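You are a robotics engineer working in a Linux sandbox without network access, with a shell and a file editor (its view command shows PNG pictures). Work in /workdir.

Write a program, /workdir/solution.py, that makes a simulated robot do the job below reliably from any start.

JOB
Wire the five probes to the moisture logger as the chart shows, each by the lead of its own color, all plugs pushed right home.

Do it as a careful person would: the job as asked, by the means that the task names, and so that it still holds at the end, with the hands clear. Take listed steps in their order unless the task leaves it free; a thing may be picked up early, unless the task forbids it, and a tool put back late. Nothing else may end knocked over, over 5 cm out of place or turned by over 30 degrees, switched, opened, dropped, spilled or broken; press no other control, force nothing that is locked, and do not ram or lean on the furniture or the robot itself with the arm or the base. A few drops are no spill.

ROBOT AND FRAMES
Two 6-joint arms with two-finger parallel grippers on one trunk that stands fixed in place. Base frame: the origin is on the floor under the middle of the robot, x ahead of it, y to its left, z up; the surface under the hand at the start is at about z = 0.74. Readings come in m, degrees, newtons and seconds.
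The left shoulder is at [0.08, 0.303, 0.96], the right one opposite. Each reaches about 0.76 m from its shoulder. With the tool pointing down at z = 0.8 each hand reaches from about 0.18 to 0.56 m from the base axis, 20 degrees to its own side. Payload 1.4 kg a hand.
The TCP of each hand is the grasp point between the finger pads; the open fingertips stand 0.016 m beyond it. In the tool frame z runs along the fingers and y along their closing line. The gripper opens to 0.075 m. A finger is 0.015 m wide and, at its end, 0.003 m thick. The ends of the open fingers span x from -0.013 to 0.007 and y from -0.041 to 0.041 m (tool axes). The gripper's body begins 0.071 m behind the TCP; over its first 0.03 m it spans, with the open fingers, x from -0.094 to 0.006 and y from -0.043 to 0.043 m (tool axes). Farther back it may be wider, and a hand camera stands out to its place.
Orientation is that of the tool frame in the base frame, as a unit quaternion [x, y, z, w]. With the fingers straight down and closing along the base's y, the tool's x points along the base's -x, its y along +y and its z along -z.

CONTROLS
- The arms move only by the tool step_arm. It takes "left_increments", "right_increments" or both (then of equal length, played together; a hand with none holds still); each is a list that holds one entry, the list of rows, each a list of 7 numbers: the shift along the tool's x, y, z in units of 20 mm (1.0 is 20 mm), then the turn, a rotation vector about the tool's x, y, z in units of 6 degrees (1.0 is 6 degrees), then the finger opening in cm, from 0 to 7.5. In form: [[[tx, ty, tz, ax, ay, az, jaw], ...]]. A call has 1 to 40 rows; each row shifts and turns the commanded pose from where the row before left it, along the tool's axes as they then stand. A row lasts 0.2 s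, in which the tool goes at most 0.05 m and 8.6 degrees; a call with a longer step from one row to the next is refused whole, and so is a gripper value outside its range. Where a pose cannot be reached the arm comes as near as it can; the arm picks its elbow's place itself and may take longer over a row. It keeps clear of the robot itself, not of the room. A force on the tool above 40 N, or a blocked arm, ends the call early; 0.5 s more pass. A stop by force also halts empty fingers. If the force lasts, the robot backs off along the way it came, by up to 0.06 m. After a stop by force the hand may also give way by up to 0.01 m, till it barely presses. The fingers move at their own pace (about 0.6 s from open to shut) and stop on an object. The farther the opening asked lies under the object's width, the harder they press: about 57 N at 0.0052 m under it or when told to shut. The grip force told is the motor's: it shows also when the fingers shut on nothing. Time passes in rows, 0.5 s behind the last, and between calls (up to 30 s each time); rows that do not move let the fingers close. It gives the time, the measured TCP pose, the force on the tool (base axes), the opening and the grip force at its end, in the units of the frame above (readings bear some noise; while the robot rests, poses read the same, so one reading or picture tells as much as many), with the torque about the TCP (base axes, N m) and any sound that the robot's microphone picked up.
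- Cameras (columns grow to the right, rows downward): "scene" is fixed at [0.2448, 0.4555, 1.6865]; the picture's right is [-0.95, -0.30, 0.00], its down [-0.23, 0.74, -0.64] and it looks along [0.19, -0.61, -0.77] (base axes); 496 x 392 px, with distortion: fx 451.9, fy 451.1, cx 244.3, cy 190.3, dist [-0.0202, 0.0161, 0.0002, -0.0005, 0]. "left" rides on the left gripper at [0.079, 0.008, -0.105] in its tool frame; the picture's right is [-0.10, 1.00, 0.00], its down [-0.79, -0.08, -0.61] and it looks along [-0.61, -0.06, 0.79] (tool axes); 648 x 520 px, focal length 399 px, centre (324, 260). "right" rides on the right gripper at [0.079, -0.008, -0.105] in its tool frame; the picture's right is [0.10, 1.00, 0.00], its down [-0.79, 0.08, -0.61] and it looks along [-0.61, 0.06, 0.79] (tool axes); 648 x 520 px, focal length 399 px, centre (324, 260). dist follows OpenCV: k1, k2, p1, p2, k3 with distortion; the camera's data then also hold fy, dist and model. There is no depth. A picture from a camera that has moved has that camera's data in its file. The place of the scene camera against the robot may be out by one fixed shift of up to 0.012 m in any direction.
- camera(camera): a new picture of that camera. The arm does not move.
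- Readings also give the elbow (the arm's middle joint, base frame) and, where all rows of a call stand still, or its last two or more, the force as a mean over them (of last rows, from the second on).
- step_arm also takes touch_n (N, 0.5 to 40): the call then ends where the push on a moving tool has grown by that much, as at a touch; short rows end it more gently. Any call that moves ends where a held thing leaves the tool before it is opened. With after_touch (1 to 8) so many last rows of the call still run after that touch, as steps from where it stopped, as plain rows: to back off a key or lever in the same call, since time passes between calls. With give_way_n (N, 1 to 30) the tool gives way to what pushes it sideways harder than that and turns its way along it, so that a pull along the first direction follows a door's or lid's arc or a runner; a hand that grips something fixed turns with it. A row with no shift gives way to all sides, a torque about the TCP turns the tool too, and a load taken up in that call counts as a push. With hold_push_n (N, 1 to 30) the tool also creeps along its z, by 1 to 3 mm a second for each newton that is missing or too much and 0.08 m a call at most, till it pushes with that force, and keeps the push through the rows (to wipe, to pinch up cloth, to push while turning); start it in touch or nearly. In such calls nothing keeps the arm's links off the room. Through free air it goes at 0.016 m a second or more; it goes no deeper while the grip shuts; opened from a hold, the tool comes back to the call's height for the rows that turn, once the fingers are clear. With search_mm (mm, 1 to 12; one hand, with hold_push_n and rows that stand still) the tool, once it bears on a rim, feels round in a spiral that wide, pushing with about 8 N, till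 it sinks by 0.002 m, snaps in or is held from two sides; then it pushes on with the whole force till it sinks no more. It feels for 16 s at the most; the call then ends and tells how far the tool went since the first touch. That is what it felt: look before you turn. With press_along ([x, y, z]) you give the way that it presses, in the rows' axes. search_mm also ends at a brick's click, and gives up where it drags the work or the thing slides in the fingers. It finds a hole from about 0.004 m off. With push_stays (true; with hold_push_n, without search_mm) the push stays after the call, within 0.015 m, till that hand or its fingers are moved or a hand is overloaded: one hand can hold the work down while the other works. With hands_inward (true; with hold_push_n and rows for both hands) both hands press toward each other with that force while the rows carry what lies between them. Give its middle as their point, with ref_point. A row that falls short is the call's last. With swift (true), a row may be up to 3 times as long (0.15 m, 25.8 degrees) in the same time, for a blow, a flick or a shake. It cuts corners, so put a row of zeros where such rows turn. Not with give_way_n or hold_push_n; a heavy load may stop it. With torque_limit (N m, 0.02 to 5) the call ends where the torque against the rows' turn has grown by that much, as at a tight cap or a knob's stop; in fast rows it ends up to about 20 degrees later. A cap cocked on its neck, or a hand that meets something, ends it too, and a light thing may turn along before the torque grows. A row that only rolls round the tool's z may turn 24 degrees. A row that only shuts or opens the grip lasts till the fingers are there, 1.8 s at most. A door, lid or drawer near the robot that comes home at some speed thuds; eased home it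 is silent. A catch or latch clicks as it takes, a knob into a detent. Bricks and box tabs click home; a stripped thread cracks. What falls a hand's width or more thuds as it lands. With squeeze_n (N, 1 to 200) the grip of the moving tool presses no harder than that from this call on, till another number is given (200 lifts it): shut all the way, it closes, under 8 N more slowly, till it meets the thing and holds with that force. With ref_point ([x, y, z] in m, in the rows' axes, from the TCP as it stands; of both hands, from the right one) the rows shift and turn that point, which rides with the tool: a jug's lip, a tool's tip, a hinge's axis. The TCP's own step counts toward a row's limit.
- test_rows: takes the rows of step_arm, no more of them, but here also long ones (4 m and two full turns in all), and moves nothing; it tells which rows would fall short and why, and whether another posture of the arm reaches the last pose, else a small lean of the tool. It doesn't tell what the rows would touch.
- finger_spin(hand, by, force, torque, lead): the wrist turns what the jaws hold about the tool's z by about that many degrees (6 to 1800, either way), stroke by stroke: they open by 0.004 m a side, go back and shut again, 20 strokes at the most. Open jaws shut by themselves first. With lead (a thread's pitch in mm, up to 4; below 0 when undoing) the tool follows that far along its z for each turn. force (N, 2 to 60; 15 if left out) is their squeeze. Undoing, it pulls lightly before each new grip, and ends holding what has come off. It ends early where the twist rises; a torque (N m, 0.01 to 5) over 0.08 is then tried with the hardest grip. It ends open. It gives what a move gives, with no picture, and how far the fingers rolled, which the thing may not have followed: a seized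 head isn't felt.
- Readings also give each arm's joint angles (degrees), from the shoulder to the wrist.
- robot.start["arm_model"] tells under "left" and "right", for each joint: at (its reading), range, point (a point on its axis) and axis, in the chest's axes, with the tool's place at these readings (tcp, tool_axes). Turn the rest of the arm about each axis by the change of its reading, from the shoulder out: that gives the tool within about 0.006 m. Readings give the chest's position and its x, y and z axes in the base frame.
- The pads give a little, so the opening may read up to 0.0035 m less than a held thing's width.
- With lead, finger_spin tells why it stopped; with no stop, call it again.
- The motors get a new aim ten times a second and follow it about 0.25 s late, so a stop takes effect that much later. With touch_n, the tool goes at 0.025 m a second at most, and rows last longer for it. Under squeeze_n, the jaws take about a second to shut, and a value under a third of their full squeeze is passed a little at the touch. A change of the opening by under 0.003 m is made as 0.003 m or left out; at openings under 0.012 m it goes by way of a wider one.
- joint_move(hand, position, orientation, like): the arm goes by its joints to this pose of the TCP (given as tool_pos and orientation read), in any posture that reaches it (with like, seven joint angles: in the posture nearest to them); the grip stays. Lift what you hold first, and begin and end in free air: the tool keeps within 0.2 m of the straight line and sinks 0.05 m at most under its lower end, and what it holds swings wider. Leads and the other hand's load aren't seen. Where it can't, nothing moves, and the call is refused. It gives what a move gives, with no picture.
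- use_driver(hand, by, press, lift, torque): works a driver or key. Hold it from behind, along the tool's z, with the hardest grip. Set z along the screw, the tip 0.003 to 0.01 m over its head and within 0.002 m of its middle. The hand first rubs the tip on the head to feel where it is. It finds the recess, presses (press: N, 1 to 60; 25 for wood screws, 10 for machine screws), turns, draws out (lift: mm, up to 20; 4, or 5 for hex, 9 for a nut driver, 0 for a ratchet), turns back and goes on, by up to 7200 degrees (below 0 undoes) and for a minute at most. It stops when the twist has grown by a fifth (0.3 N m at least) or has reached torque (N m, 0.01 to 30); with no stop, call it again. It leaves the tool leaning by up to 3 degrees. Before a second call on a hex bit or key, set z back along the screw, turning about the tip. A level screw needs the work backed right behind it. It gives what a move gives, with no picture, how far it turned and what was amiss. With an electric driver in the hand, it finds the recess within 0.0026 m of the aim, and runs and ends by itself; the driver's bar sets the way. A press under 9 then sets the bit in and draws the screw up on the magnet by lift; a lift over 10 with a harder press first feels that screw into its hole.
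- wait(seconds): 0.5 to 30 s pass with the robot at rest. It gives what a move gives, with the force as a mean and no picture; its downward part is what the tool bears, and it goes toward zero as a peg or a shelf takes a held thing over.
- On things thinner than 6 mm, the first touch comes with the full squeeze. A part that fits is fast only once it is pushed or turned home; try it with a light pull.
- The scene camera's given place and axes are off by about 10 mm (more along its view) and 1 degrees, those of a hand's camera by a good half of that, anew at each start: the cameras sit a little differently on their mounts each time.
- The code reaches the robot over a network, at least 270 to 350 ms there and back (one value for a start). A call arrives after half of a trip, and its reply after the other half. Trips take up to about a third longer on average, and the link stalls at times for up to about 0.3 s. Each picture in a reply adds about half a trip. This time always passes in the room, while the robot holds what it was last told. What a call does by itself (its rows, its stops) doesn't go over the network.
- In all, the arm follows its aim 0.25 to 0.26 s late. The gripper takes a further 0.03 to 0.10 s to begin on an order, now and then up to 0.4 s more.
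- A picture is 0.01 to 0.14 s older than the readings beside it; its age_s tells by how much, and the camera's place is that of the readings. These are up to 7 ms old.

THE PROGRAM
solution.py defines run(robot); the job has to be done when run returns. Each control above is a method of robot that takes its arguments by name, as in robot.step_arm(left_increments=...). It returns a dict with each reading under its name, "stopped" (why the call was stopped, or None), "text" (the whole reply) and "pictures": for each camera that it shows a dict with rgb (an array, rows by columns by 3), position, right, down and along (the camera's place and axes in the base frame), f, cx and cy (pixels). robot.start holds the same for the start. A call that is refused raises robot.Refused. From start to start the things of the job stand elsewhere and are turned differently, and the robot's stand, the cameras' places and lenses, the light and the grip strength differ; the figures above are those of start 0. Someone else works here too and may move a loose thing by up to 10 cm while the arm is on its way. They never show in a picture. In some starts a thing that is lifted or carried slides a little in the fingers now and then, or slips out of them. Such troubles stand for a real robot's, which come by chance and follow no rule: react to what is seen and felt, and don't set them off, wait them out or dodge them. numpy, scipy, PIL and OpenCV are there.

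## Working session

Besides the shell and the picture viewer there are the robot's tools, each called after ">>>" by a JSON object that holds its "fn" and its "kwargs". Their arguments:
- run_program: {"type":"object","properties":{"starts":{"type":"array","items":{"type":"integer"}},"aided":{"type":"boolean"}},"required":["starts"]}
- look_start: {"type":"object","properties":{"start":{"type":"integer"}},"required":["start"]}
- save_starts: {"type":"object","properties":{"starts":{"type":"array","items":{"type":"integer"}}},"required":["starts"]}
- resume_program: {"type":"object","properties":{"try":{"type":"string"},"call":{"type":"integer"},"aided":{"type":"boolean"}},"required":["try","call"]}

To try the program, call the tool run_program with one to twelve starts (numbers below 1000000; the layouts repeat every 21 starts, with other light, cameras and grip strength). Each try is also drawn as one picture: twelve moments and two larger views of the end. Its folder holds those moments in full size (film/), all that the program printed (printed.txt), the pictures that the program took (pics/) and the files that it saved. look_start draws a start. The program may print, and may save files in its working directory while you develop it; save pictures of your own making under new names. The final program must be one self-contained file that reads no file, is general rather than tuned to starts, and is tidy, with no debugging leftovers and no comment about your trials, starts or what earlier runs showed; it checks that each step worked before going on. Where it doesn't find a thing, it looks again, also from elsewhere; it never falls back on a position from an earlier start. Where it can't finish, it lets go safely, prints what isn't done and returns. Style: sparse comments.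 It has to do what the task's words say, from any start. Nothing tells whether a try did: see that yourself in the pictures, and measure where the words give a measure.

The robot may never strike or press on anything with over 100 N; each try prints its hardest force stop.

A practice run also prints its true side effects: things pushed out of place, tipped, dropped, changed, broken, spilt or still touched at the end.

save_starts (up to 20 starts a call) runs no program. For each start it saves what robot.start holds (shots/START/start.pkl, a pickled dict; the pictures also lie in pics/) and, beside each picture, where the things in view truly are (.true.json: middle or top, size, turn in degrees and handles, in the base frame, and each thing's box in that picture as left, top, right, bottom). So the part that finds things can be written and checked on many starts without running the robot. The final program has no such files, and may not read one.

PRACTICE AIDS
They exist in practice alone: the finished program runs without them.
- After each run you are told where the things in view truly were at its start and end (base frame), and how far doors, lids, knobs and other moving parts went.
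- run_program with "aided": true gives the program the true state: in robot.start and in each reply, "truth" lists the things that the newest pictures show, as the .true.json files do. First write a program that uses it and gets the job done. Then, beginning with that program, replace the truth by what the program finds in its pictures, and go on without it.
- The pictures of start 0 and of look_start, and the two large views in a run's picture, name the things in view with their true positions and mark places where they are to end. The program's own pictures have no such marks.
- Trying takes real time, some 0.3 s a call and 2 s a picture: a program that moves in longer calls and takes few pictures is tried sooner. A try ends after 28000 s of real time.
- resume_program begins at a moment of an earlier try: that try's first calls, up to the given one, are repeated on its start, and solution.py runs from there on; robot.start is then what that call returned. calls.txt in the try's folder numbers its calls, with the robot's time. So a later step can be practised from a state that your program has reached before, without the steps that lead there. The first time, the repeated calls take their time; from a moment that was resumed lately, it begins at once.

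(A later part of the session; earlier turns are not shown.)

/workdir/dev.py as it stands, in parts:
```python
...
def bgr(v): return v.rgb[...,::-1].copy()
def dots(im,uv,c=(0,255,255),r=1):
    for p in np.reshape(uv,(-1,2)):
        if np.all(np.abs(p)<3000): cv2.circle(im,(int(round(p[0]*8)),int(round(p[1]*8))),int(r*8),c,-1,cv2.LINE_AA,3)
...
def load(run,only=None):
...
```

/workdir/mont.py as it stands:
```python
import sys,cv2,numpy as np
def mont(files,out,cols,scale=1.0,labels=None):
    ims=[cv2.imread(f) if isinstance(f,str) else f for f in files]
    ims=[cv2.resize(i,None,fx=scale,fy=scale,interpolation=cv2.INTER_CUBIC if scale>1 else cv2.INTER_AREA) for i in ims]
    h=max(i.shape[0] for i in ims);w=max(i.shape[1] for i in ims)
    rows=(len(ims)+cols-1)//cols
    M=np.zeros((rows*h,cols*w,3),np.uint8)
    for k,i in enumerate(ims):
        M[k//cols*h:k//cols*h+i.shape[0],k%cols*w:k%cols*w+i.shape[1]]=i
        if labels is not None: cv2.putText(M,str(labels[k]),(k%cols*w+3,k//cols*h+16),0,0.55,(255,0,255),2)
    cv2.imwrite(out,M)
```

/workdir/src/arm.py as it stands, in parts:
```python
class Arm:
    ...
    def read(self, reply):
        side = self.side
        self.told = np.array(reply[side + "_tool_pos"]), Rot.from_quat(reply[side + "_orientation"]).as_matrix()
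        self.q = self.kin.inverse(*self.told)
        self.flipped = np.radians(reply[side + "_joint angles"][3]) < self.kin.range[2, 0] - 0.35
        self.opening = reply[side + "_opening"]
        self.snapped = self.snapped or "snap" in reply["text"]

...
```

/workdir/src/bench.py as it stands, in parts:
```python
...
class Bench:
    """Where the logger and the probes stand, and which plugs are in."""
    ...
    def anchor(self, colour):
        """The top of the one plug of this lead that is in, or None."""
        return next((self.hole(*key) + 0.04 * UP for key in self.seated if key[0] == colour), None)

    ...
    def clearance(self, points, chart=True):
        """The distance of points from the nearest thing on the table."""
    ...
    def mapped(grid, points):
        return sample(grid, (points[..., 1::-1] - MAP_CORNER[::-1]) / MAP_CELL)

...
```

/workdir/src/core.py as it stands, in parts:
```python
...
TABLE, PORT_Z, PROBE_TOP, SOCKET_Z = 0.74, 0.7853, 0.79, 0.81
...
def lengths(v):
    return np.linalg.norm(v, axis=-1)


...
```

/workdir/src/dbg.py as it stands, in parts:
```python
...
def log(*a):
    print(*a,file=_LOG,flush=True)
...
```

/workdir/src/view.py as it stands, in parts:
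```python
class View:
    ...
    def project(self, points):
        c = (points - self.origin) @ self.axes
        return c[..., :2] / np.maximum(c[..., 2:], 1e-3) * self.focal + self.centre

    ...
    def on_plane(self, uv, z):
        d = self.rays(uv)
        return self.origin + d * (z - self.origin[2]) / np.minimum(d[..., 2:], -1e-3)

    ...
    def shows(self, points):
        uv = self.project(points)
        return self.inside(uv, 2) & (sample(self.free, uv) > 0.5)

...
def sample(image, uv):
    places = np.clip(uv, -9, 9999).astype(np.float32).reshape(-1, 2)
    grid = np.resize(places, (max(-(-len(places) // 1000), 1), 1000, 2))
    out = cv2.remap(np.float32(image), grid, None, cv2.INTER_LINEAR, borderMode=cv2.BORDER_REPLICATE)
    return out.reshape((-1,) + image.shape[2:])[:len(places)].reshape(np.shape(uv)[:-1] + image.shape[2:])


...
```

View /workdir/v/a.png

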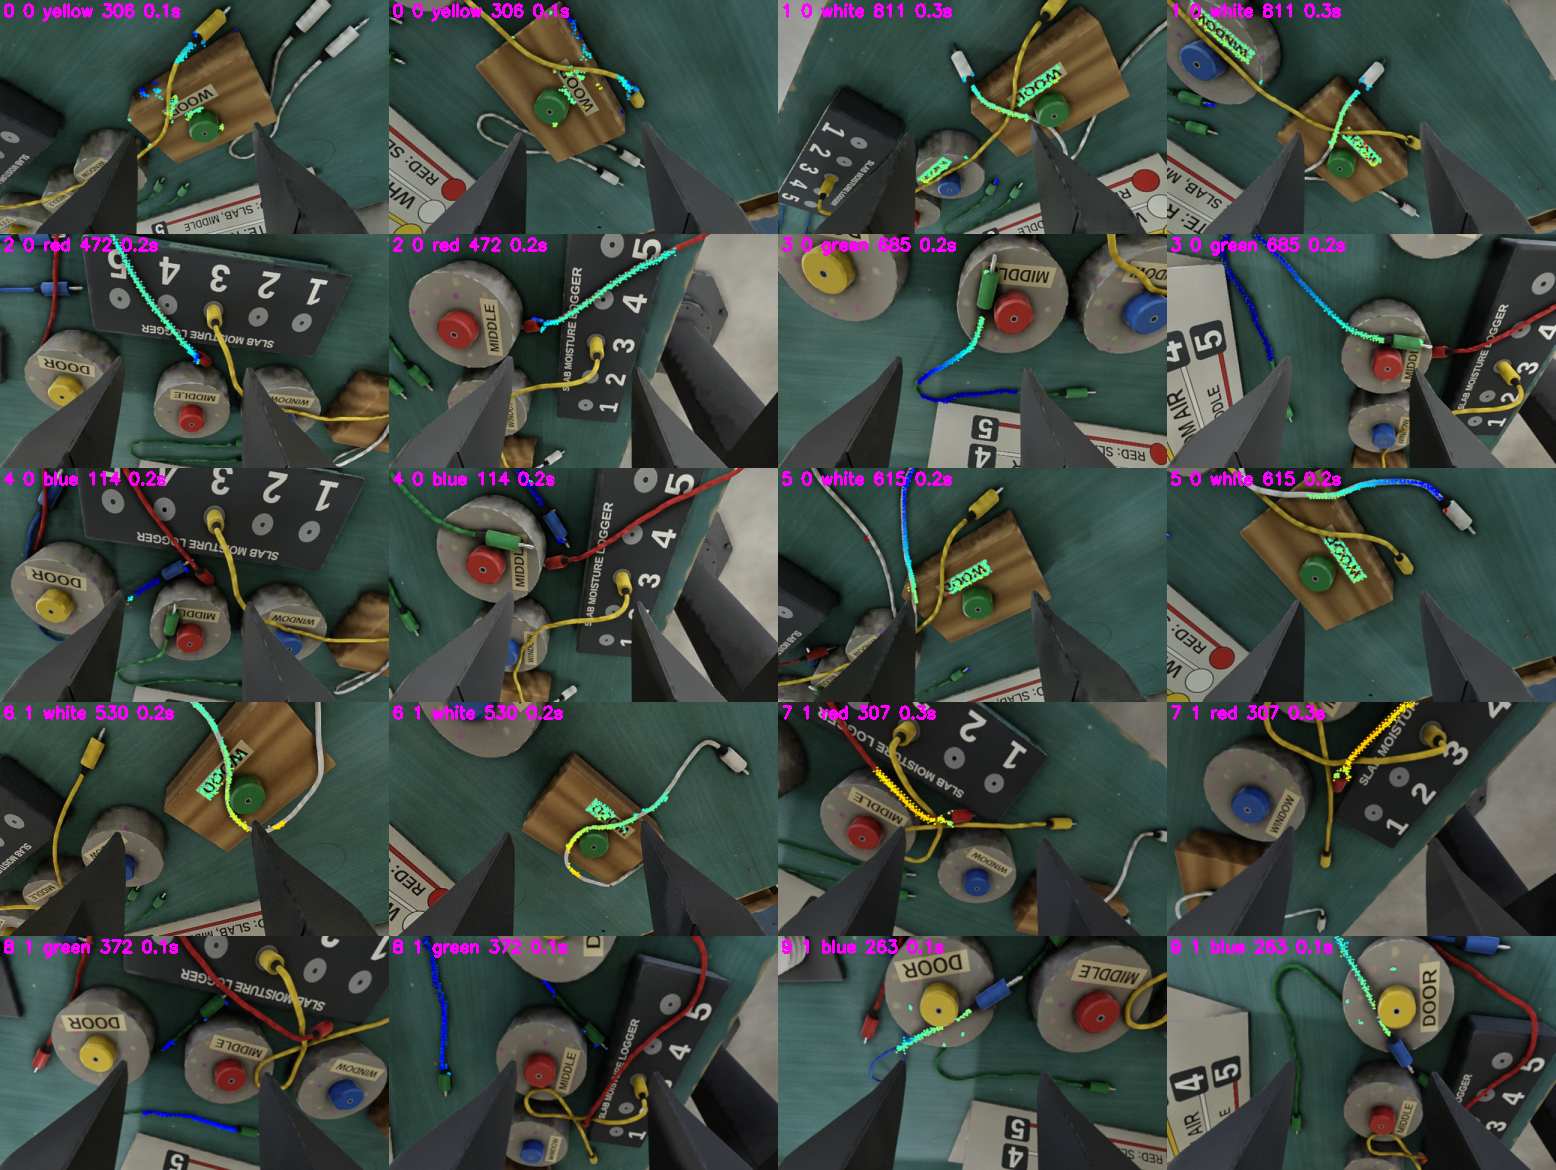

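```bash
cd /workdir && cat > c3.py <<'E'
def cord_mask(view, colour):
    """The pixels of thin lines of that colour."""
    shade = view.shade(colour)
    image, least = (view.bright, 0.3) if colour == "white" else (shade, 0.1)
    thin = cv2.morphologyEx(image, cv2.MORPH_TOPHAT, cv2.getStructuringElement(cv2.MORPH_ELLIPSE, (15, 15))) > least
    return cv2.morphologyEx(np.uint8(thin & (shade > 0.02) & view.free), cv2.MORPH_OPEN, np.ones((2, 2)))


def find_cord(views, colour, bench):
    """Points of a cord in space: on each ray through it, the place that two more pictures agree on."""
    masks = [cord_mask(view, colour) for view in views]
    gaps = [cv2.distanceTransform(1 - mask, cv2.DIST_L2, 5) for mask in masks]
    cloud = [np.zeros((0, 3))]
    for view, mask in zip(views, masks):
        uv = np.argwhere(mask)[np.argsort(-cv2.GaussianBlur(np.float32(mask), (0, 0), 2)[mask > 0]), ::-1]
        uv = uv[np.unique(uv // 5, axis=0, return_index=True)[1]]
        points = view.on_plane(uv[:, None], np.arange(TABLE - 0.004, 0.91, 0.003)[:, None])
        others = [(other, gap) for other, gap in zip(views, gaps) if other is not view]
        fits = [other.shows(points) * np.maximum(
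            1 - sample(gap, other.project(points)) * lengths(points - other.origin) / other.focal / 0.004, -1)
            for other, gap in others]
        score = sum((np.maximum(fit, 0) for fit in fits), 0 * points[..., 0])
        likely = score > 0.8
        for (other, _), fit in zip(others, fits):
            score[likely] += np.minimum(fit[likely], 0) * bench.in_sight(other, points[likely])
        score[likely] *= bench.in_sight(view, points[likely])
        score[:, 1:-1] = (score[:, :-2] + 2 * score[:, 1:-1] + score[:, 2:]) / 4
        best = points[np.arange(len(uv)), score.argmax(axis=1)]
        cloud.append(best[(score.max(axis=1) > 1) & (lengths(best - view.origin) < 0.6)])
    return np.vstack(cloud)


def trace_cord(cloud, anchor):
    """The points of a cloud that make up one cord, its direction at each, and the way along it to each.

    The way counts from the anchor, or without one from an end.
    """
    nodes, axes, tree = [], [], KDTree(cloud)
    for point in cloud[np.unique(np.rint(cloud / 0.006), axis=0, return_index=True)[1]]:
        near = cloud[tree.query_ball_point(point, 0.014)]
        spread, directions = np.linalg.eigh(np.cov(near.T)) if len(near) > 9 else (np.zeros(3), None)
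        if spread[2] > max(3 * spread[1], 0.005 ** 2):
            axes.append(directions[:, 2])
            nodes.append(near.mean(axis=0) + axes[-1] * (axes[-1] @ (point - near.mean(axis=0))))
    if len(nodes) < 5:
        return np.zeros((0, 3)), np.zeros((0, 3)), np.zeros(0)
    count, nodes = len(nodes), np.array(nodes + [anchor] * (anchor is not None))
    gaps = lengths(nodes[:, None] - nodes)
    links = np.where(gaps < 0.014, gaps, minimum_spanning_tree(gaps * (gaps < (0.05 if anchor is None else 0.1))).toarray())
    ways = dijkstra(links, directed=False)
    ways[ways > CORD_LENGTH + 0.04] = -1
    way = ways[ways.max(axis=1).argmax() if anchor is None else -1, :count]
    return nodes[:count][way >= 0], np.array(axes)[way >= 0], way[way >= 0]
E
cat > t34.py <<'E'
from dev import *
from scipy.sparse.csgraph import minimum_spanning_tree
CORD_LENGTH=0.426
exec(open('c3.py').read())
def in_sight(self, view, points):
    rise = (view.origin - points) / (view.origin[2] - points[..., 2:])
    seen=np.min([self.clearance(points + rise * h, False) for h in (0.006, 0.02, 0.035, 0.045, 0.06)], axis=0) > 0
    return seen & (self.mapped(self.chart, points) > 0) & (self.mapped(self.ground, points) > -0.03)
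Bench.in_sight=in_sight
def cases():
    out=[]
    for s in range(10):
        for l in open(f'runs/020_start{s}/log.txt'):
            if l.startswith('! chaos'): w=l.split(); out.append((s,w[2],[int(x) for x in w[3:]]))
    return out
def get(s,ns):
    job,V=load(f'020_start{s}',set(ns))
    job.bench.__dict__.update(pickle.load(open(f'runs/020_start{s}/bench{ns[0]}.pkl','rb')))
    return job,V
def jet(x): return tuple(int(x) for x in cv2.applyColorMap(np.uint8([[np.clip(x*255,0,255)]]),cv2.COLORMAP_JET)[0,0])
if __name__=='__main__':
    C=cases(); ims=[];labels=[]
    for k,(s,c,ns) in enumerate(C):
        if c not in sys.argv: continue
        job,V=get(s,ns)
        t=time.time(); P=find_cord(V,c,job.bench); N,A,W=trace_cord(P,job.bench.anchor(c)); t=time.time()-t
        v=V[0]; im=bgr(v); dots(im,v.project(P),(255,0,255),0.8)
        for p,w in zip(N,W): dots(im,v.project(p),jet(w/0.43),2.5)
        ims.append(im[:390]); labels.append(f'{k} {len(P)} {W.max(initial=0):.2f}')
    mont(ims,'v/a.png',5,0.48,labels)
E
python3 t34.py yellow white
```

```text
(no output)
```

View /workdir/v/a.png

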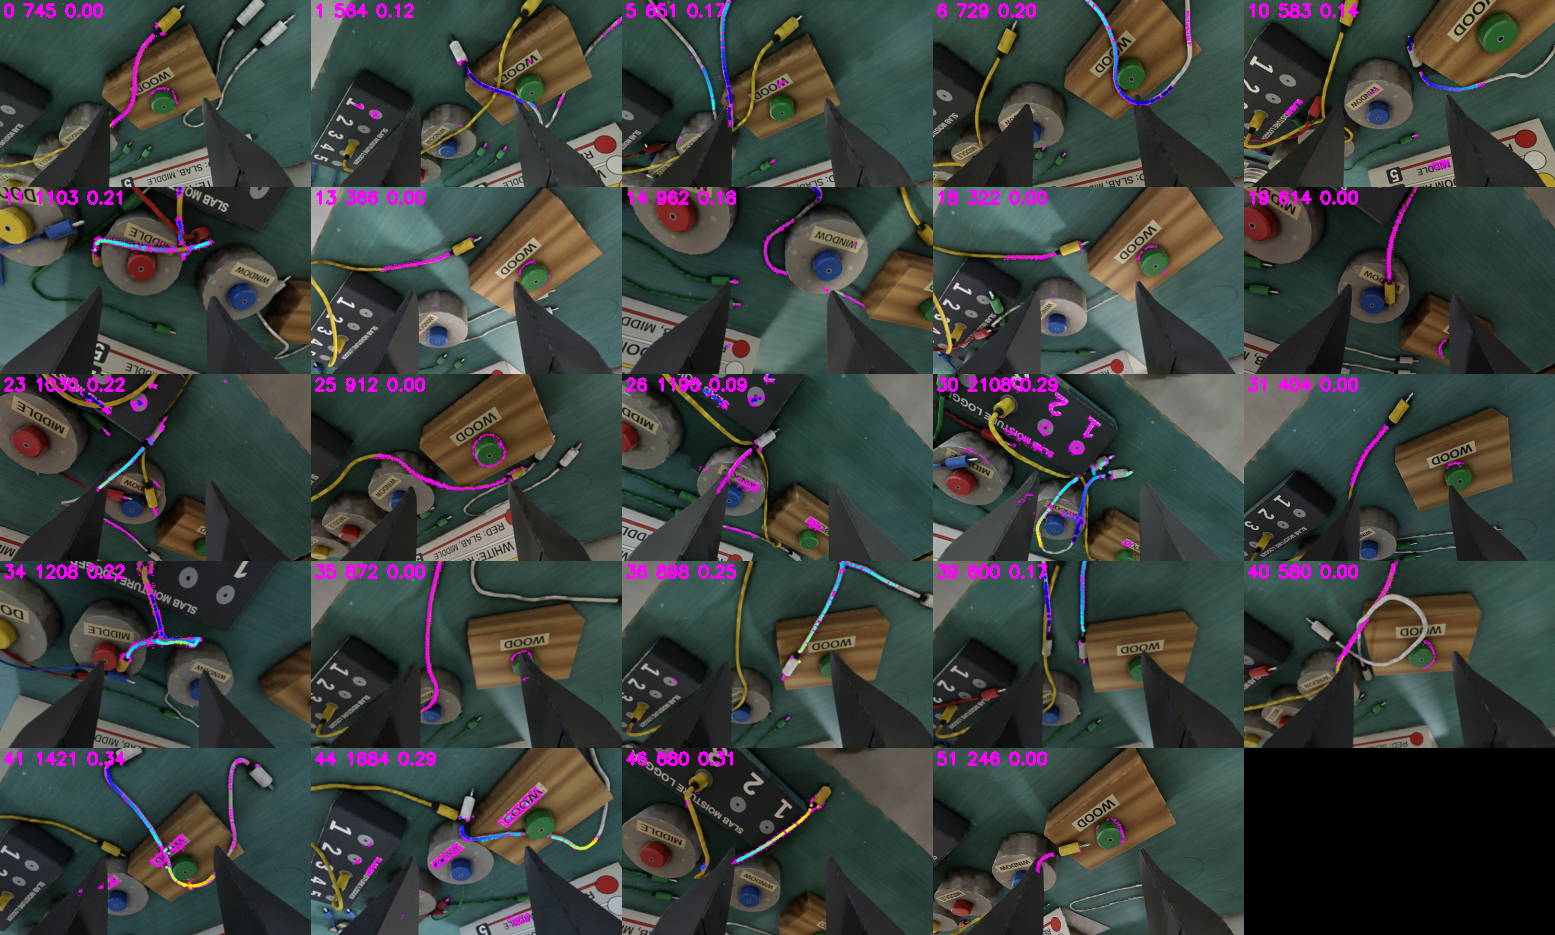

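```bash
cd /workdir && ls && wc -l src/*.py c3.py && cat build.sh && cat src/core.py src/dbg.py src/view.py src/arm.py
```

```text
build.sh
c3.py
dev.py
dg.py
e1.py
e2.py
e3.py
e4.py
e5.py
e6.py
e7.py
e8.py
ecommon.py
ed.py
hs.py
kin.py
lg.py
m1.py
mont.py
nv.py
obs.pkl
old
param
pics
runs
sh.py
shots
solution.py
src
start0
sv.py
t1.py
t10.py
t11.py
t12.py
t13.py
t14.py
t15.py
t16.py
t17.py
t18.py
t19.py
t2.out
t2.py
t20.py
t21.py
t22.py
t23.py
t24.py
t25.py
t26.py
t27.py
t28.py
t29.py
t3.py
t30.py
t31.py
t32.py
t33.py
t34.py
t4.py
t5.py
t6.py
t7.py
t8.py
t9.py
tr.py
v
   189 src/arm.py
   256 src/bench.py
   147 src/core.py
    67 src/dbg.py
    36 src/e20.py
    41 src/e21.py
   471 src/job.py
    89 src/motion0.py
   204 src/plan.py
   291 src/see.py
   129 src/view.py
    53 c3.py
  1973 total
#!/bin/bash
cd /workdir; cat src/core.py src/dbg.py src/view.py src/arm.py src/see.py src/bench.py src/plan.py src/job.py $@ > solution.py; python3 -c "import ast;ast.parse(open('solution.py').read())"
import collections
import functools
import itertools

import cv2
import numpy as np
from scipy.optimize import least_squares
from scipy.sparse.csgraph import dijkstra
from scipy.spatial import KDTree
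from scipy.spatial.transform import Rotation as Rot

UP = np.array([0.0, 0.0, 1.0])
JOINTS = [0, 1, 3, 4, 5, 6]
LAG_RISING = np.radians([0.24, 1.07, 0.72, 0.64, 0.66, 0.53])
LAG_FALLING = np.radians([-0.28, -1.06, -1.1, -0.68, -0.66, -0.58])
BACKLASH = np.radians([0.2, 0, 0, 0, 0, 0])
STIFFNESS = np.array([80.0, 80, 80, 10, 10, 10])
# A finger in sections along the tool's z: z, x of its sloping flank, thickness.
FINGER = [(0.016, -0.004, 0.003), (0.0, -0.016, 0.006), (-0.03, -0.042, 0.016), (-0.054, -0.094, 0.028)]
FINGERTIPS = np.array([[0.0024, -0.0411, 0.016], [0.0024, 0.0411, 0.016]])

TABLE, PORT_Z, PROBE_TOP, SOCKET_Z = 0.74, 0.7853, 0.79, 0.81
PORT_PITCH, PORT_RADIUS, PORT_SETBACK, SOCKET_RADIUS = 0.0454, 0.0095, 0.004, 0.014
PLUG_RADIUS, PLUG_HALF, PIN_RADIUS, PIN_LENGTH = 0.0065, 0.0142, 0.002, 0.014
MAP_CORNER, MAP_SIZE, MAP_CELL = np.array([0.1, -1.1]), (230, 550), 0.004
CORD_RADIUS, LEAD_LENGTH = 0.002, 0.53
PINCH, LEVER, HOVER, TRAVEL_Z = np.array([-0.001, 0.0, 0.0095]), 0.033, 0.06, 0.89
COLOURS = ("blue", "green", "yellow", "white", "red")
ENDS = ("port", "probe")

Grasp = collections.namedtuple("Grasp", "cost arm centre axis radius tilt opening angles which", defaults=[None] * 8)


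def unit(v):
    v = np.asarray(v, float)
    return v / max(np.linalg.norm(v), 1e-12)


def norm(v):
    return float(np.linalg.norm(v))


def turn(v):
    return cv2.Rodrigues(np.asarray(v, float))[0]


def turn_of(R):
    return Rot.from_matrix(R).as_rotvec()


def heading(deg):
    return np.array([np.cos(np.radians(deg)), np.sin(np.radians(deg)), 0.0])


def frame(z, x):
    """Axes with the given z and with x as near to the given one as can be."""
    z = unit(z)
    x = unit(x - np.dot(x, z) * z)
    return np.column_stack([x, np.cross(z, x), z])


def wrap(angle):
    return (angle + np.pi) % (2 * np.pi) - np.pi


def flat(v):
    return np.asarray(v, float) * [1, 1, 0]


def at_height(p, z):
    return flat(p) + UP * z


def lengths(v):
    return np.linalg.norm(v, axis=-1)


def circle(radius, count=36):
    angle = np.linspace(0, 2 * np.pi, count, endpoint=False)
    return radius * np.column_stack([np.cos(angle), np.sin(angle), 0 * angle])


def turns(axis, angles):
    return Rot.from_rotvec(np.multiply.outer(np.atleast_1d(angles), axis)).as_matrix()


class Kinematics:
    """A base yaw, three parallel pitch joints, a wrist yaw and a roll."""

    def __init__(self, start, side):
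        model = start["arm_model"][side]
        chest = np.array(start["chest position"])
        self.at = np.radians(model["at"])[JOINTS]
        self.range = np.radians(model["range"])[JOINTS]
        self.point = np.array(model["point"])[JOINTS] + chest
        self.axis = np.array([unit(model["axis"][k]) for k in JOINTS])
        self.tcp = np.array(model["tcp"]) + chest
        self.axes = Rot.from_matrix(np.array(model["tool_axes"]).T).as_matrix()
        wrist = self.point[5] + self.axis[5] * np.dot(self.point[4] - self.point[5], self.axis[5])
        self.wrist = self.axes.T @ (wrist - self.tcp)
        outward = np.cross(self.axis[1], UP)
        self.bearing = np.arctan2(outward[1], outward[0])
        chain = np.vstack([self.point[1:4], wrist]) - self.point[0]
        chain = chain @ outward - 1j * chain[:, 2]
        self.shoulder, self.links = chain[0], np.diff(chain)
        self.range[2] = self.at[2] - np.angle(self.links[1] / self.links[0]) + 0.35, self.range[2, 1] - 0.17
        self.range[4] += 0.2, -0.2
        self.pitch = np.arctan2(-self.axes[2, 2], self.axes[:, 2] @ outward)
        self.yaw = np.arcsin(self.axes[:, 2] @ self.axis[1])
        self.yaw_sign = np.sign(np.cross(self.axis[4], self.axes[:, 2]) @ self.axis[1])

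    def forward(self, q):
        """The tool's position and axes, and a point on each joint's axis."""
        R, t = np.eye(3), np.zeros(3)
        points = np.empty((6, 3))
        for i, d in enumerate(q - self.at):
            points[i] = R @ self.point[i] + t
            R = R @ turn(self.axis[i] * d)
            t = points[i] - R @ self.point[i]
        return R @ self.tcp + t, R @ self.axes, points

    def inverse(self, p, R):
        """Joint angles for one pose or many; the elbow is straight where the arm is too short."""
        single = np.ndim(R) == 2 and np.ndim(p) == 1
        R = np.reshape(R, (-1, 3, 3))
        w = p + R @ self.wrist - self.point[0]
        R = np.broadcast_to(R, (len(w), 3, 3))
        z = R[:, :, 2]
        bearing = np.arctan2(w[:, 1], w[:, 0])
        c, s = np.cos(bearing), np.sin(bearing)
        pitch = wrap(np.arctan2(-z[:, 2], z[:, 0] * c + z[:, 1] * s) - self.pitch)
        upper, fore, last = self.links
        span = np.hypot(w[:, 0], w[:, 1]) - 1j * w[:, 2] - self.shoulder - last * np.exp(1j * pitch)
        cosine = (abs(span) ** 2 - abs(upper) ** 2 - abs(fore) ** 2) / (2 * abs(upper * fore))
        elbow = np.arccos(np.clip(cosine, -1, 1)) - np.angle(fore / upper)
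        lift = np.angle(span / (upper + fore * np.exp(1j * elbow)))
        yaw = (np.arcsin(np.clip(z[:, 1] * c - z[:, 0] * s, -1, 1)) - self.yaw) * self.yaw_sign
        swivel = wrap(bearing - self.bearing)
        rest = (turns(UP, swivel) @ turns(self.axis[1], pitch) @ turns(self.axis[4], yaw)).transpose(0, 2, 1)
        roll = Rot.from_matrix(rest @ R @ self.axes.T).as_rotvec() @ self.axis[5]
        q = np.column_stack([swivel * self.axis[0, 2], lift, elbow, pitch - lift - elbow, yaw, roll])
        q = wrap(q + self.at)
        return q[0] if single else q

    def margin(self, q):
        """Degrees to the nearest joint stop; a straight elbow and a sideways wrist count as stops."""
        return np.degrees(np.minimum(q - self.range[:, 0], self.range[:, 1] - q)).min(axis=-1)


import os, pickle, time
np.set_printoptions(precision=1,suppress=True,linewidth=250)
_LOG=open('log.txt','w') if not globals().get('OFFLINE') else None
_N=[0,0]
PARAM=eval(open('/workdir/param').read().strip() or '{}') if not globals().get('OFFLINE') else {}
RESUME=PARAM.get('resume')
VIEWS=[]
TRUTH={}
def log(*a):
    print(*a,file=_LOG,flush=True)
class Spy:
    def __init__(s,robot): s.r=robot; s.start=robot.start; s.Refused=robot.Refused
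    def __getattr__(s,name):
        def f(**k):
            _N[0]+=1
            if _N[0]>PARAM.get('limit',1500): raise SystemError('limit')
            r=getattr(s.r,name)(**k)
            if name=='step_arm': _N[1]=_N[0]
            if name=='camera' and k['camera']!='scene':
                s.last=r; TRUTH['now']=r.get('truth',[]); TRUTH['pic']=r['pictures'][k['camera']]
            return r
        return f
def trace(x,reply=None):
    if reply is None:
        x.n=_N[0]; x.truth=TRUTH.get('now'); x.picture=TRUTH.get('pic')
        VIEWS.append(dict(n=x.n,side=x.arm.side,opening=x.opening,errors=x.arm.errors.copy(),truth=x.truth,q=x.q,held=x.held,picture={k:v for k,v in x.picture.items() if k!='rgb'}))
        log(f'#{_N[0]} pic',x.arm.side,'p',x.p*1000)
    else:
        extra=[l for l in reply['text'].split('\n') if not any(w in l[:24] for w in ('t:','_tool_pos','_orientation','_ft_','_opening','_finger','_joint','_elbow','chest','_mean','joints allow','stops so')) or l.startswith('stopped')]
        log(f'#{_N[0]}',x.side,'t',reply['t'],'p',1000*x.pose()[0],'lag',np.degrees(x.kin.inverse(*x.aim)-x.q),'F',np.array(reply[x.side+'_ft_force']),'open',round(x.opening*1000,1),reply[x.side+'_finger_force'],'elbow',reply[x.side+'_joint angles'][3],round(np.degrees(x.q[2]),1),extra or '')
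def dump(job):
    pickle.dump(dict(views=VIEWS,start={k:v for k,v in job.robot.start.items()},errors={a.side:a.errors for a in job.arms},mounts={a.side:a.mount for a in job.arms},bench={k:v for k,v in job.bench.__dict__.items()}),open('state.pkl','wb'))
def true_plugs(view,colour):
    out=[]
    for t in view.truth or []:
        if t['name']==colour+' probe plug': out.append(t)
    return out
def true_held(view,colour):
    T=true_plugs(view,colour)
    if not T: return ''
    t=min(T,key=lambda t:norm(np.array(t['centre'])-view.p))
    return f"true {t['centre']} tilt {t['tilt']} yaw {t['yaw']}"
def checkpoint(job):
    log('CHECKPOINT',_N[1])
    pickle.dump(dict(start=dict(job.robot.start),n=_N[1],busy=job.busy and job.busy.side,bench=job.bench.__dict__,arms=[{k:v for k,v in a.__dict__.items() if k not in ('robot','kin')} for a in job.arms]),open(f'ck{_N[1]}.pkl','wb'))
def restore(robot):
    S=pickle.load(open(RESUME,'rb')); spy=Spy(robot); spy.start=S['start']; job=Job(spy); _N[0]=_N[1]=S['n']
    job.bench.__dict__.update(S['bench'])
    for a,d in zip(job.arms,S['arms']):
        a.__dict__.update(d)
        if a.side==S['busy']: job.busy=a
    return job
def true_alpha(view,colour):
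    T=true_plugs(view,colour)
    if not T: return ''
    t=min(T,key=lambda t:norm(np.array(t['centre'])-view.p))
    A=np.arange(-30,130,0.5); ax=np.column_stack([np.sin(np.radians(A)),0*A,np.cos(np.radians(A))])
    tilt=np.degrees(np.arccos(-(ax@view.R.T)[:,2])); tilt=np.minimum(tilt,180-tilt); e=abs(tilt-t['tilt'])
    k=[i for i in range(1,len(A)-1) if e[i]<=e[i-1] and e[i]<e[i+1] and e[i]<3]
    return 'TRUE '+'/'.join('%.0f'%A[i] for i in k)
def true_all(view,colour,job):
    T=view.truth or []
    lg=[t for t in T if 'logger' in t['name']]
    if lg and view.arm is job.nearest(job.bench.ports()[2]): TRUTH['off']=flat(job.bench.boxes()[0][0]-lg[0]['centre'])
    return 'TRUE '+' '.join(str((np.array(t['centre'])+TRUTH.get('off',0))*1000)+str(t['tilt']) for t in true_plugs(view,colour))


class View:
    """A picture of a hand camera, placed by that arm's calibration."""

    def __init__(self, picture, arm):
        self.arm, self.q, self.opening, self.held = arm, arm.q + arm.slack, arm.opening, arm.held
        self.rgb = np.ascontiguousarray(picture["rgb"][..., :3])
        self.focal, self.centre = float(picture["f"]), np.array([picture["cx"], picture["cy"]], float)
        self.size = np.array(self.rgb.shape[1::-1])
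        self.tone = np.log(cv2.GaussianBlur(self.rgb.astype(np.float32), (0, 0), 0.7) + 8)
        self.warm, self.cool = self.tone[..., 0] - self.tone[..., 1], self.tone[..., 2] - self.tone[..., 1]
        self.bright = self.tone.max(axis=2)
        self.table = (self.warm < -0.17) & (self.cool > -0.3) & (self.cool < 0.12)
        self.level = np.median(self.bright[self.table]) if self.table.any() else 4.5
        self.place()

    def place(self):
        self.p, self.R = self.arm.pose(self.q)
        self.origin, self.axes = self.arm.eye(self.p, self.R)
        hidden = np.zeros(self.rgb.shape[:2], np.uint8)
        parts = [[(x, y, z) for x in (0.007, -0.094) for y in (-0.09, 0.09) for z in (-0.054, -0.1)]]
        for sign in (-1, 1):
            cuts = [[(x, sign * (self.opening / 2 + y), z) for x in (0.007, flank) for y in (0, thick + 0.002)]
                    for z, flank, thick in FINGER]
            parts += [a + b for a, b in zip(cuts, cuts[1:])]
        if self.held is not None:
            tip, axis = self.held
            ring = circle(1.0, 12) @ frame(axis, np.array([0.0, 1, 0])).T
            for radius, ends in ((PIN_RADIUS, (0, PIN_LENGTH)), (PLUG_RADIUS, (PIN_LENGTH, 0.06))):
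                parts.append(np.vstack([tip - end * axis + radius * ring for end in ends]))
        for part in parts:
            cv2.fillConvexPoly(hidden, cv2.convexHull(np.int32(self.project(self.p + np.array(part) @ self.R.T))), 1)
        self.free = cv2.dilate(hidden, np.ones((5, 5), np.uint8)) == 0

    def project(self, points):
        c = (points - self.origin) @ self.axes
        return c[..., :2] / np.maximum(c[..., 2:], 1e-3) * self.focal + self.centre

    def rays(self, uv):
        return (np.asarray(uv, float) - self.centre) / self.focal @ self.axes[:, :2].T + self.axes[:, 2]

    def on_plane(self, uv, z):
        d = self.rays(uv)
        return self.origin + d * (z - self.origin[2]) / np.minimum(d[..., 2:], -1e-3)

    def inside(self, uv, margin=0):
        return np.all((uv >= margin) & (uv < self.size - 1 - margin), axis=-1)

    def shows(self, points):
        uv = self.project(points)
        return self.inside(uv, 2) & (sample(self.free, uv) > 0.5)

    def shade(self, colour):
        """An image that is above zero where the picture has that colour."""
        warm, cool = self.warm, self.cool
        if colour == "white":
            terms = [0.2 - abs(warm), 0.2 - abs(cool + 0.04), self.bright - self.level - 0.2]
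        else:
            terms = {"blue": [cool - 0.25], "green": [-cool - 0.3, -warm - 0.25], "red": [warm - 0.45, cool + 0.45],
                     "yellow": [-cool - 0.42, warm + 0.2, 0.27 - warm],
                     "wood": [warm - 0.15, -cool - 0.15]}[colour]
        return np.min(terms, axis=0)

    def tint(self, colour):
        """An image that goes evenly from 0 on the table to about 1 on a lead of that colour."""
        if colour == "white":
            return 0.8 * (self.bright - self.level) + 1.2 * (self.warm + 0.37)
        if colour == "red":
            return (self.warm + 0.37) / 1.4
        return (self.cool + 0.06) / {"blue": 0.65, "green": -0.55, "yellow": -0.8}[colour]

    def from_above(self, z, cell=0.001):
        """Points of a level grid under the camera, and where each lies in the picture."""
        half = 1.25 * max(self.origin[2] - z, 0.02)
        steps = np.arange(-half, half, cell)
        points = np.dstack(np.meshgrid(steps, steps, [0.0], indexing="ij")) + at_height(self.origin, z)
        return points, self.project(points)


def camera_axes(picture):
    return Rot.from_matrix(np.column_stack([picture[k] for k in ("right", "down", "along")])).as_matrix()


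def sample(image, uv):
    places = np.clip(uv, -9, 9999).astype(np.float32).reshape(-1, 2)
    grid = np.resize(places, (max(-(-len(places) // 1000), 1), 1000, 2))
    out = cv2.remap(np.float32(image), grid, None, cv2.INTER_LINEAR, borderMode=cv2.BORDER_REPLICATE)
    return out.reshape((-1,) + image.shape[2:])[:len(places)].reshape(np.shape(uv)[:-1] + image.shape[2:])


def peaks(score, least, size):
    score = np.float32(score)
    return np.nonzero((score > least) & (score == cv2.dilate(score, np.ones((size, size), np.uint8))))


def hoop(*radii):
    n = max(radii)
    kernel = np.zeros((2 * n + 1, 2 * n + 1), np.uint8)
    for radius in radii:
        kernel[tuple(np.rint(circle(radius, 24)[:, :2].T + n).astype(int))] = 1
    return kernel


def fit_outline(view, image, outline, x, spread, reaches=(6, 3, 2), least=0.1):
    """Move a model until its outline lies on edges of the image.

    outline(x) gives points of the outline and points just outside them, where the image is lower;
    spread is how far each of the model's numbers may be off. Returns x and which points lie on an edge.
    """
    x = first = np.array(x, float)
    for reach in reaches:
        uv, outer = (view.project(points) for points in outline(x))
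        normal = (outer - uv) / np.maximum(lengths(outer - uv), 1e-9)[:, None]
        steps = np.arange(-reach - 1, reach + 1.01, 0.5)
        profile = sample(image, uv[:, None] + steps[:, None] * normal[:, None])
        drop = profile[:, :-4] - profile[:, 4:]
        weight = np.maximum(drop - 0.7 * drop.max(axis=1, keepdims=True), 0) ** 2 + 1e-12
        weight *= np.abs(np.arange(drop.shape[1]) - drop.argmax(axis=1)[:, None]) <= 3
        shift = weight @ steps[2:-2] / weight.sum(axis=1)
        seen = (drop.max(axis=1) > least) & view.inside(uv, 3)
        edge = np.sum(uv * normal, axis=1) + shift

        def misses(y):
            return np.sum(view.project(outline(y)[0]) * normal, axis=1) - edge

        x = least_squares(lambda y: np.r_[misses(y)[seen], (y - first) / spread], x, x_scale=spread,
                          loss="cauchy", f_scale=max(0.6, reach / 4), max_nfev=12).x
    return x, seen & (np.abs(misses(x)) < 1.0)


class Arm:
    """One arm. Its poses are true ones: the readings as corrected by the calibration."""

    def __init__(self, robot, side):
        self.robot, self.side = robot, side
        self.sign = 1 if side == "left" else -1
        self.kin = Kinematics(robot.start, side)
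        self.base = flat(self.kin.point[0])
        self.errors, self.slack, self.snapped = np.zeros(15), np.zeros(6), False
        self.read(robot.start)
        self.aim = self.told
        self.jaw, self.mount, self.held, self.tether = 7.5, None, None, None

    def read(self, reply):
        side = self.side
        self.told = np.array(reply[side + "_tool_pos"]), Rot.from_quat(reply[side + "_orientation"]).as_matrix()
        self.q = self.kin.inverse(*self.told)
        self.flipped = np.radians(reply[side + "_joint angles"][3]) < self.kin.range[2, 0] - 0.35
        self.opening = reply[side + "_opening"]
        self.snapped = self.snapped or "snap" in reply["text"]

    def pose(self, q=None):
        p, R, _ = self.kin.forward((self.q + self.slack if q is None else q) + self.errors[:6])
        return p + self.errors[12:], R

    def eye(self, p, R):
        return p + R @ (self.mount[0] + self.errors[6:9]), R @ turn(self.errors[9:12]) @ self.mount[1]

    def joints(self, p, R):
        return self.kin.inverse(p - self.errors[12:], R) - self.errors[:6]

    def margin(self, p, R):
        return self.kin.margin(self.joints(p, R))

    def upright(self, p, toward, lean=0.0):
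        """Fingers down, the camera to one side, then leant so that the fingers point away from the base."""
        return turn(np.cross(unit(flat(p) - self.base), UP) * np.radians(lean)) @ frame(-UP, toward)

    def look(self):
        picture = self.robot.camera(camera=self.side)["pictures"][self.side]
        if self.mount is None:
            p, R = self.told
            self.mount = R.T @ (picture["position"] - p), R.T @ camera_axes(picture)
        view = View(picture, self)
        trace(view)
        return view

    def play(self, track, rest=2, **options):
        """Command a row of joint angles, as finely as the rows ask. False if the arm was stopped."""
        poses, last = [], self.kin.inverse(*self.aim)
        for q in track:
            probe = [self.kin.forward(last + (q - last) * u)[:2] for u in np.linspace(0, 1, 9)]
            need = max(max(norm(b[0] - a[0]) / 0.036, np.degrees(norm(turn_of(a[1].T @ b[1]))) / 7)
                       for a, b in zip(probe, probe[1:]))
            count = max(int(np.ceil(8 * need)), 1)
            poses += [self.kin.forward(last + (q - last) * k / count)[:2] for k in range(1, count + 1)]
            last = q
        poses += (poses[-1:] or [self.aim]) * rest
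        for k in range(0, len(poses), 40):
            rows = []
            for p, R in poses[k:k + 40]:
                shift, spin = self.aim[1].T @ (p - self.aim[0]), np.degrees(turn_of(self.aim[1].T @ R))
                rows.append([float(v) for v in (*shift / 0.02, *spin / 6, self.jaw)])
                self.aim = p, R
            reply = self.robot.step_arm(**{self.side + "_increments": [rows]}, **options)
            self.read(reply)
            trace(self, reply)
            lag = self.kin.inverse(*self.aim) - self.q
            self.slack = np.where(abs(lag) > np.radians(0.15), -BACKLASH * np.sign(lag), self.slack)
            if reply["stopped"] or "out of reach" in reply["text"] or self.flipped:
                self.settle()
                return False
        return True

    def settle(self):
        """Make the commanded pose known again, with the elbow up, after a call that ended early."""
        q = np.clip(self.q, *self.kin.range.T)
        p, R = self.aim = self.kin.forward(q)[:2]
        try:
            self.read(self.robot.joint_move(hand=self.side, position=p.tolist(), like=np.insert(np.degrees(q), 2, 0).tolist(),
                                            orientation=Rot.from_matrix(R).as_quat().tolist()))
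        except self.robot.Refused as refusal:
            log('! refused', refusal)
            self.aim = self.told

    def leading(self, track):
        """The aims that bring the joints, which lag by their friction, along a track."""
        aims, q, aim = [], self.q + self.slack, self.kin.inverse(*self.aim)
        for target in track:
            moves = np.abs(target - q) > np.radians(0.08)
            aim = np.where(moves, target + np.where(target > q, LAG_RISING + BACKLASH, LAG_FALLING - BACKLASH), aim)
            q = np.where(moves, target, q)
            aims.append(aim)
        return aims

    def line(self, start, end, step):
        (p0, R0), (p1, R1) = start, end
        spin = turn_of(R0.T @ R1)
        count = int(np.ceil(max(norm(p1 - p0) / step, np.degrees(norm(spin)) / 6, 1)))
        return [(p0 + (p1 - p0) * k / count, R0 @ turn(spin * k / count)) for k in range(1, count + 1)]

    def follow(self, poses, rest=2):
        track = [self.joints(*pose) for pose in poses]
        return self.play(self.leading([q for q in track if self.kin.margin(q) > -3]), rest)

    def move(self, p, R=None, step=0.025, rest=2):
        now = self.pose()
        return self.follow(self.line(now, (p, now[1] if R is None else R), step), rest)

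    def swing(self, p, R, rest=3):
        return self.play(self.leading([self.joints(p, R)]), rest)

    def travel(self, p, R):
        """Go up, across above all that stands on the table, and down; higher where a held lead would hang slack."""
        def raised(p, R):
            rise = max(TRAVEL_Z - hand_at(p, R, self.opening)[:, 2].min(), 0)
            lifts = [rise]
            if self.tether is not None:
                other, span = self.tether
                taut = other[2] + np.sqrt(max(span ** 2 - norm(flat(p - other)) ** 2, 0))
                lifts = np.linspace(max(min(taut, 1.06) - p[2], rise), rise, 4)
            inward = unit(self.base - flat(p))
            places = np.array([p + lift * UP + k * rise * inward for k in np.arange(0, 1.01, 0.1) for lift in lifts])
            return places[np.minimum(self.margin(places, R), 2).argmax()], R

        now = self.pose()
        first, last = raised(*now), raised(p, R)
        track = np.linspace(self.joints(*first), self.joints(*last), 40)
        if self.kin.margin(track[-1]) < -3:
            return False
        count = np.degrees(np.abs(track[-1] - track[0]) * [1.5, 1.5, 1.5, 1, 1, 1]).max() / 6
        across = [raised(*self.pose(q)) for q in np.linspace(track[0], track[-1], int(count) + 2)[1:]]
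        return self.follow(self.line(now, first, 0.03) + across + self.line(last, (p, R), 0.025))

    def inch(self, step, rows=1):
        """Turn joints by small angles against their friction; the others get an aim that leaves them where they are."""
        lag = np.where(step > 0, LAG_RISING, LAG_FALLING)
        lead = (self.kin.inverse(*self.aim) - self.q) / lag
        lead = lag * np.where(lead > 0.4, np.minimum(lead, 2), 0.9)
        aim = np.where(abs(step) > 0.001, step + lead + BACKLASH * np.sign(step) + self.slack, (LAG_RISING + LAG_FALLING) / 2)
        return self.play([self.q + aim - step * rest for rest in np.linspace(0, 1, rows)[::-1]])

    def tip(self):
        p, R = self.pose()
        return p + R @ self.held[0]

    def jacobian(self):
        p, R, points = self.kin.forward(self.q)
        axes = np.array([turn_of(self.kin.forward(self.q + 1e-3 * step)[1] @ R.T) for step in np.eye(6)]) / 1e-3
        return np.cross(axes, p + R @ self.held[0] - points).T

    def rise(self, height):
        """Move the held tip up or down by the shoulder alone, along an arc that friction cannot bend."""
        z = self.tip()[2]
        self.inch(np.eye(6)[1] * height / self.jacobian()[2, 1])
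        return self.tip()[2] - z

    def touch_down(self, z, known):
        """Lower the held tip onto a surface at about that height, or at just that height if it is known."""
        self.rise(z - 0.003 - self.tip()[2])
        for _ in range(6):
            if (known and self.tip()[2] < z + 0.0006) or self.rise(-0.004) > -0.002:
                break

    def steer(self, target):
        """Move the held tip by the wrist alone onto the shoulder's arc through the target."""
        for _ in range(4):
            step, jacobian = np.zeros(6), self.jacobian()
            step[3:5] = np.linalg.solve(jacobian[:, [1, 3, 4]], target - self.tip())[1:]
            log('  steer', np.degrees(step[3:5] * 10))
            if norm(jacobian @ step) < 0.0004:
                break
            self.inch(np.clip(step, -0.04, 0.04), 4)

    def press(self, force, rows=1, q=None):
        """Aim the joints so far beyond where they stand that the held tip bears with this force."""
        spring = force @ self.jacobian() / STIFFNESS
        q = self.q if q is None else q
        aim = q + spring + np.clip(2 * spring + 10 * (q - self.q), LAG_FALLING, LAG_RISING)
        return self.play(np.linspace(self.kin.inverse(*self.aim), aim, rows + 1)[1:], 1)

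    def grip(self, jaw, rest=1, **options):
        self.jaw = jaw
        return self.play([], rest, **options)

    def holds(self, radius):
        return abs(self.opening - 2 * radius + 0.001) < 0.0022
```

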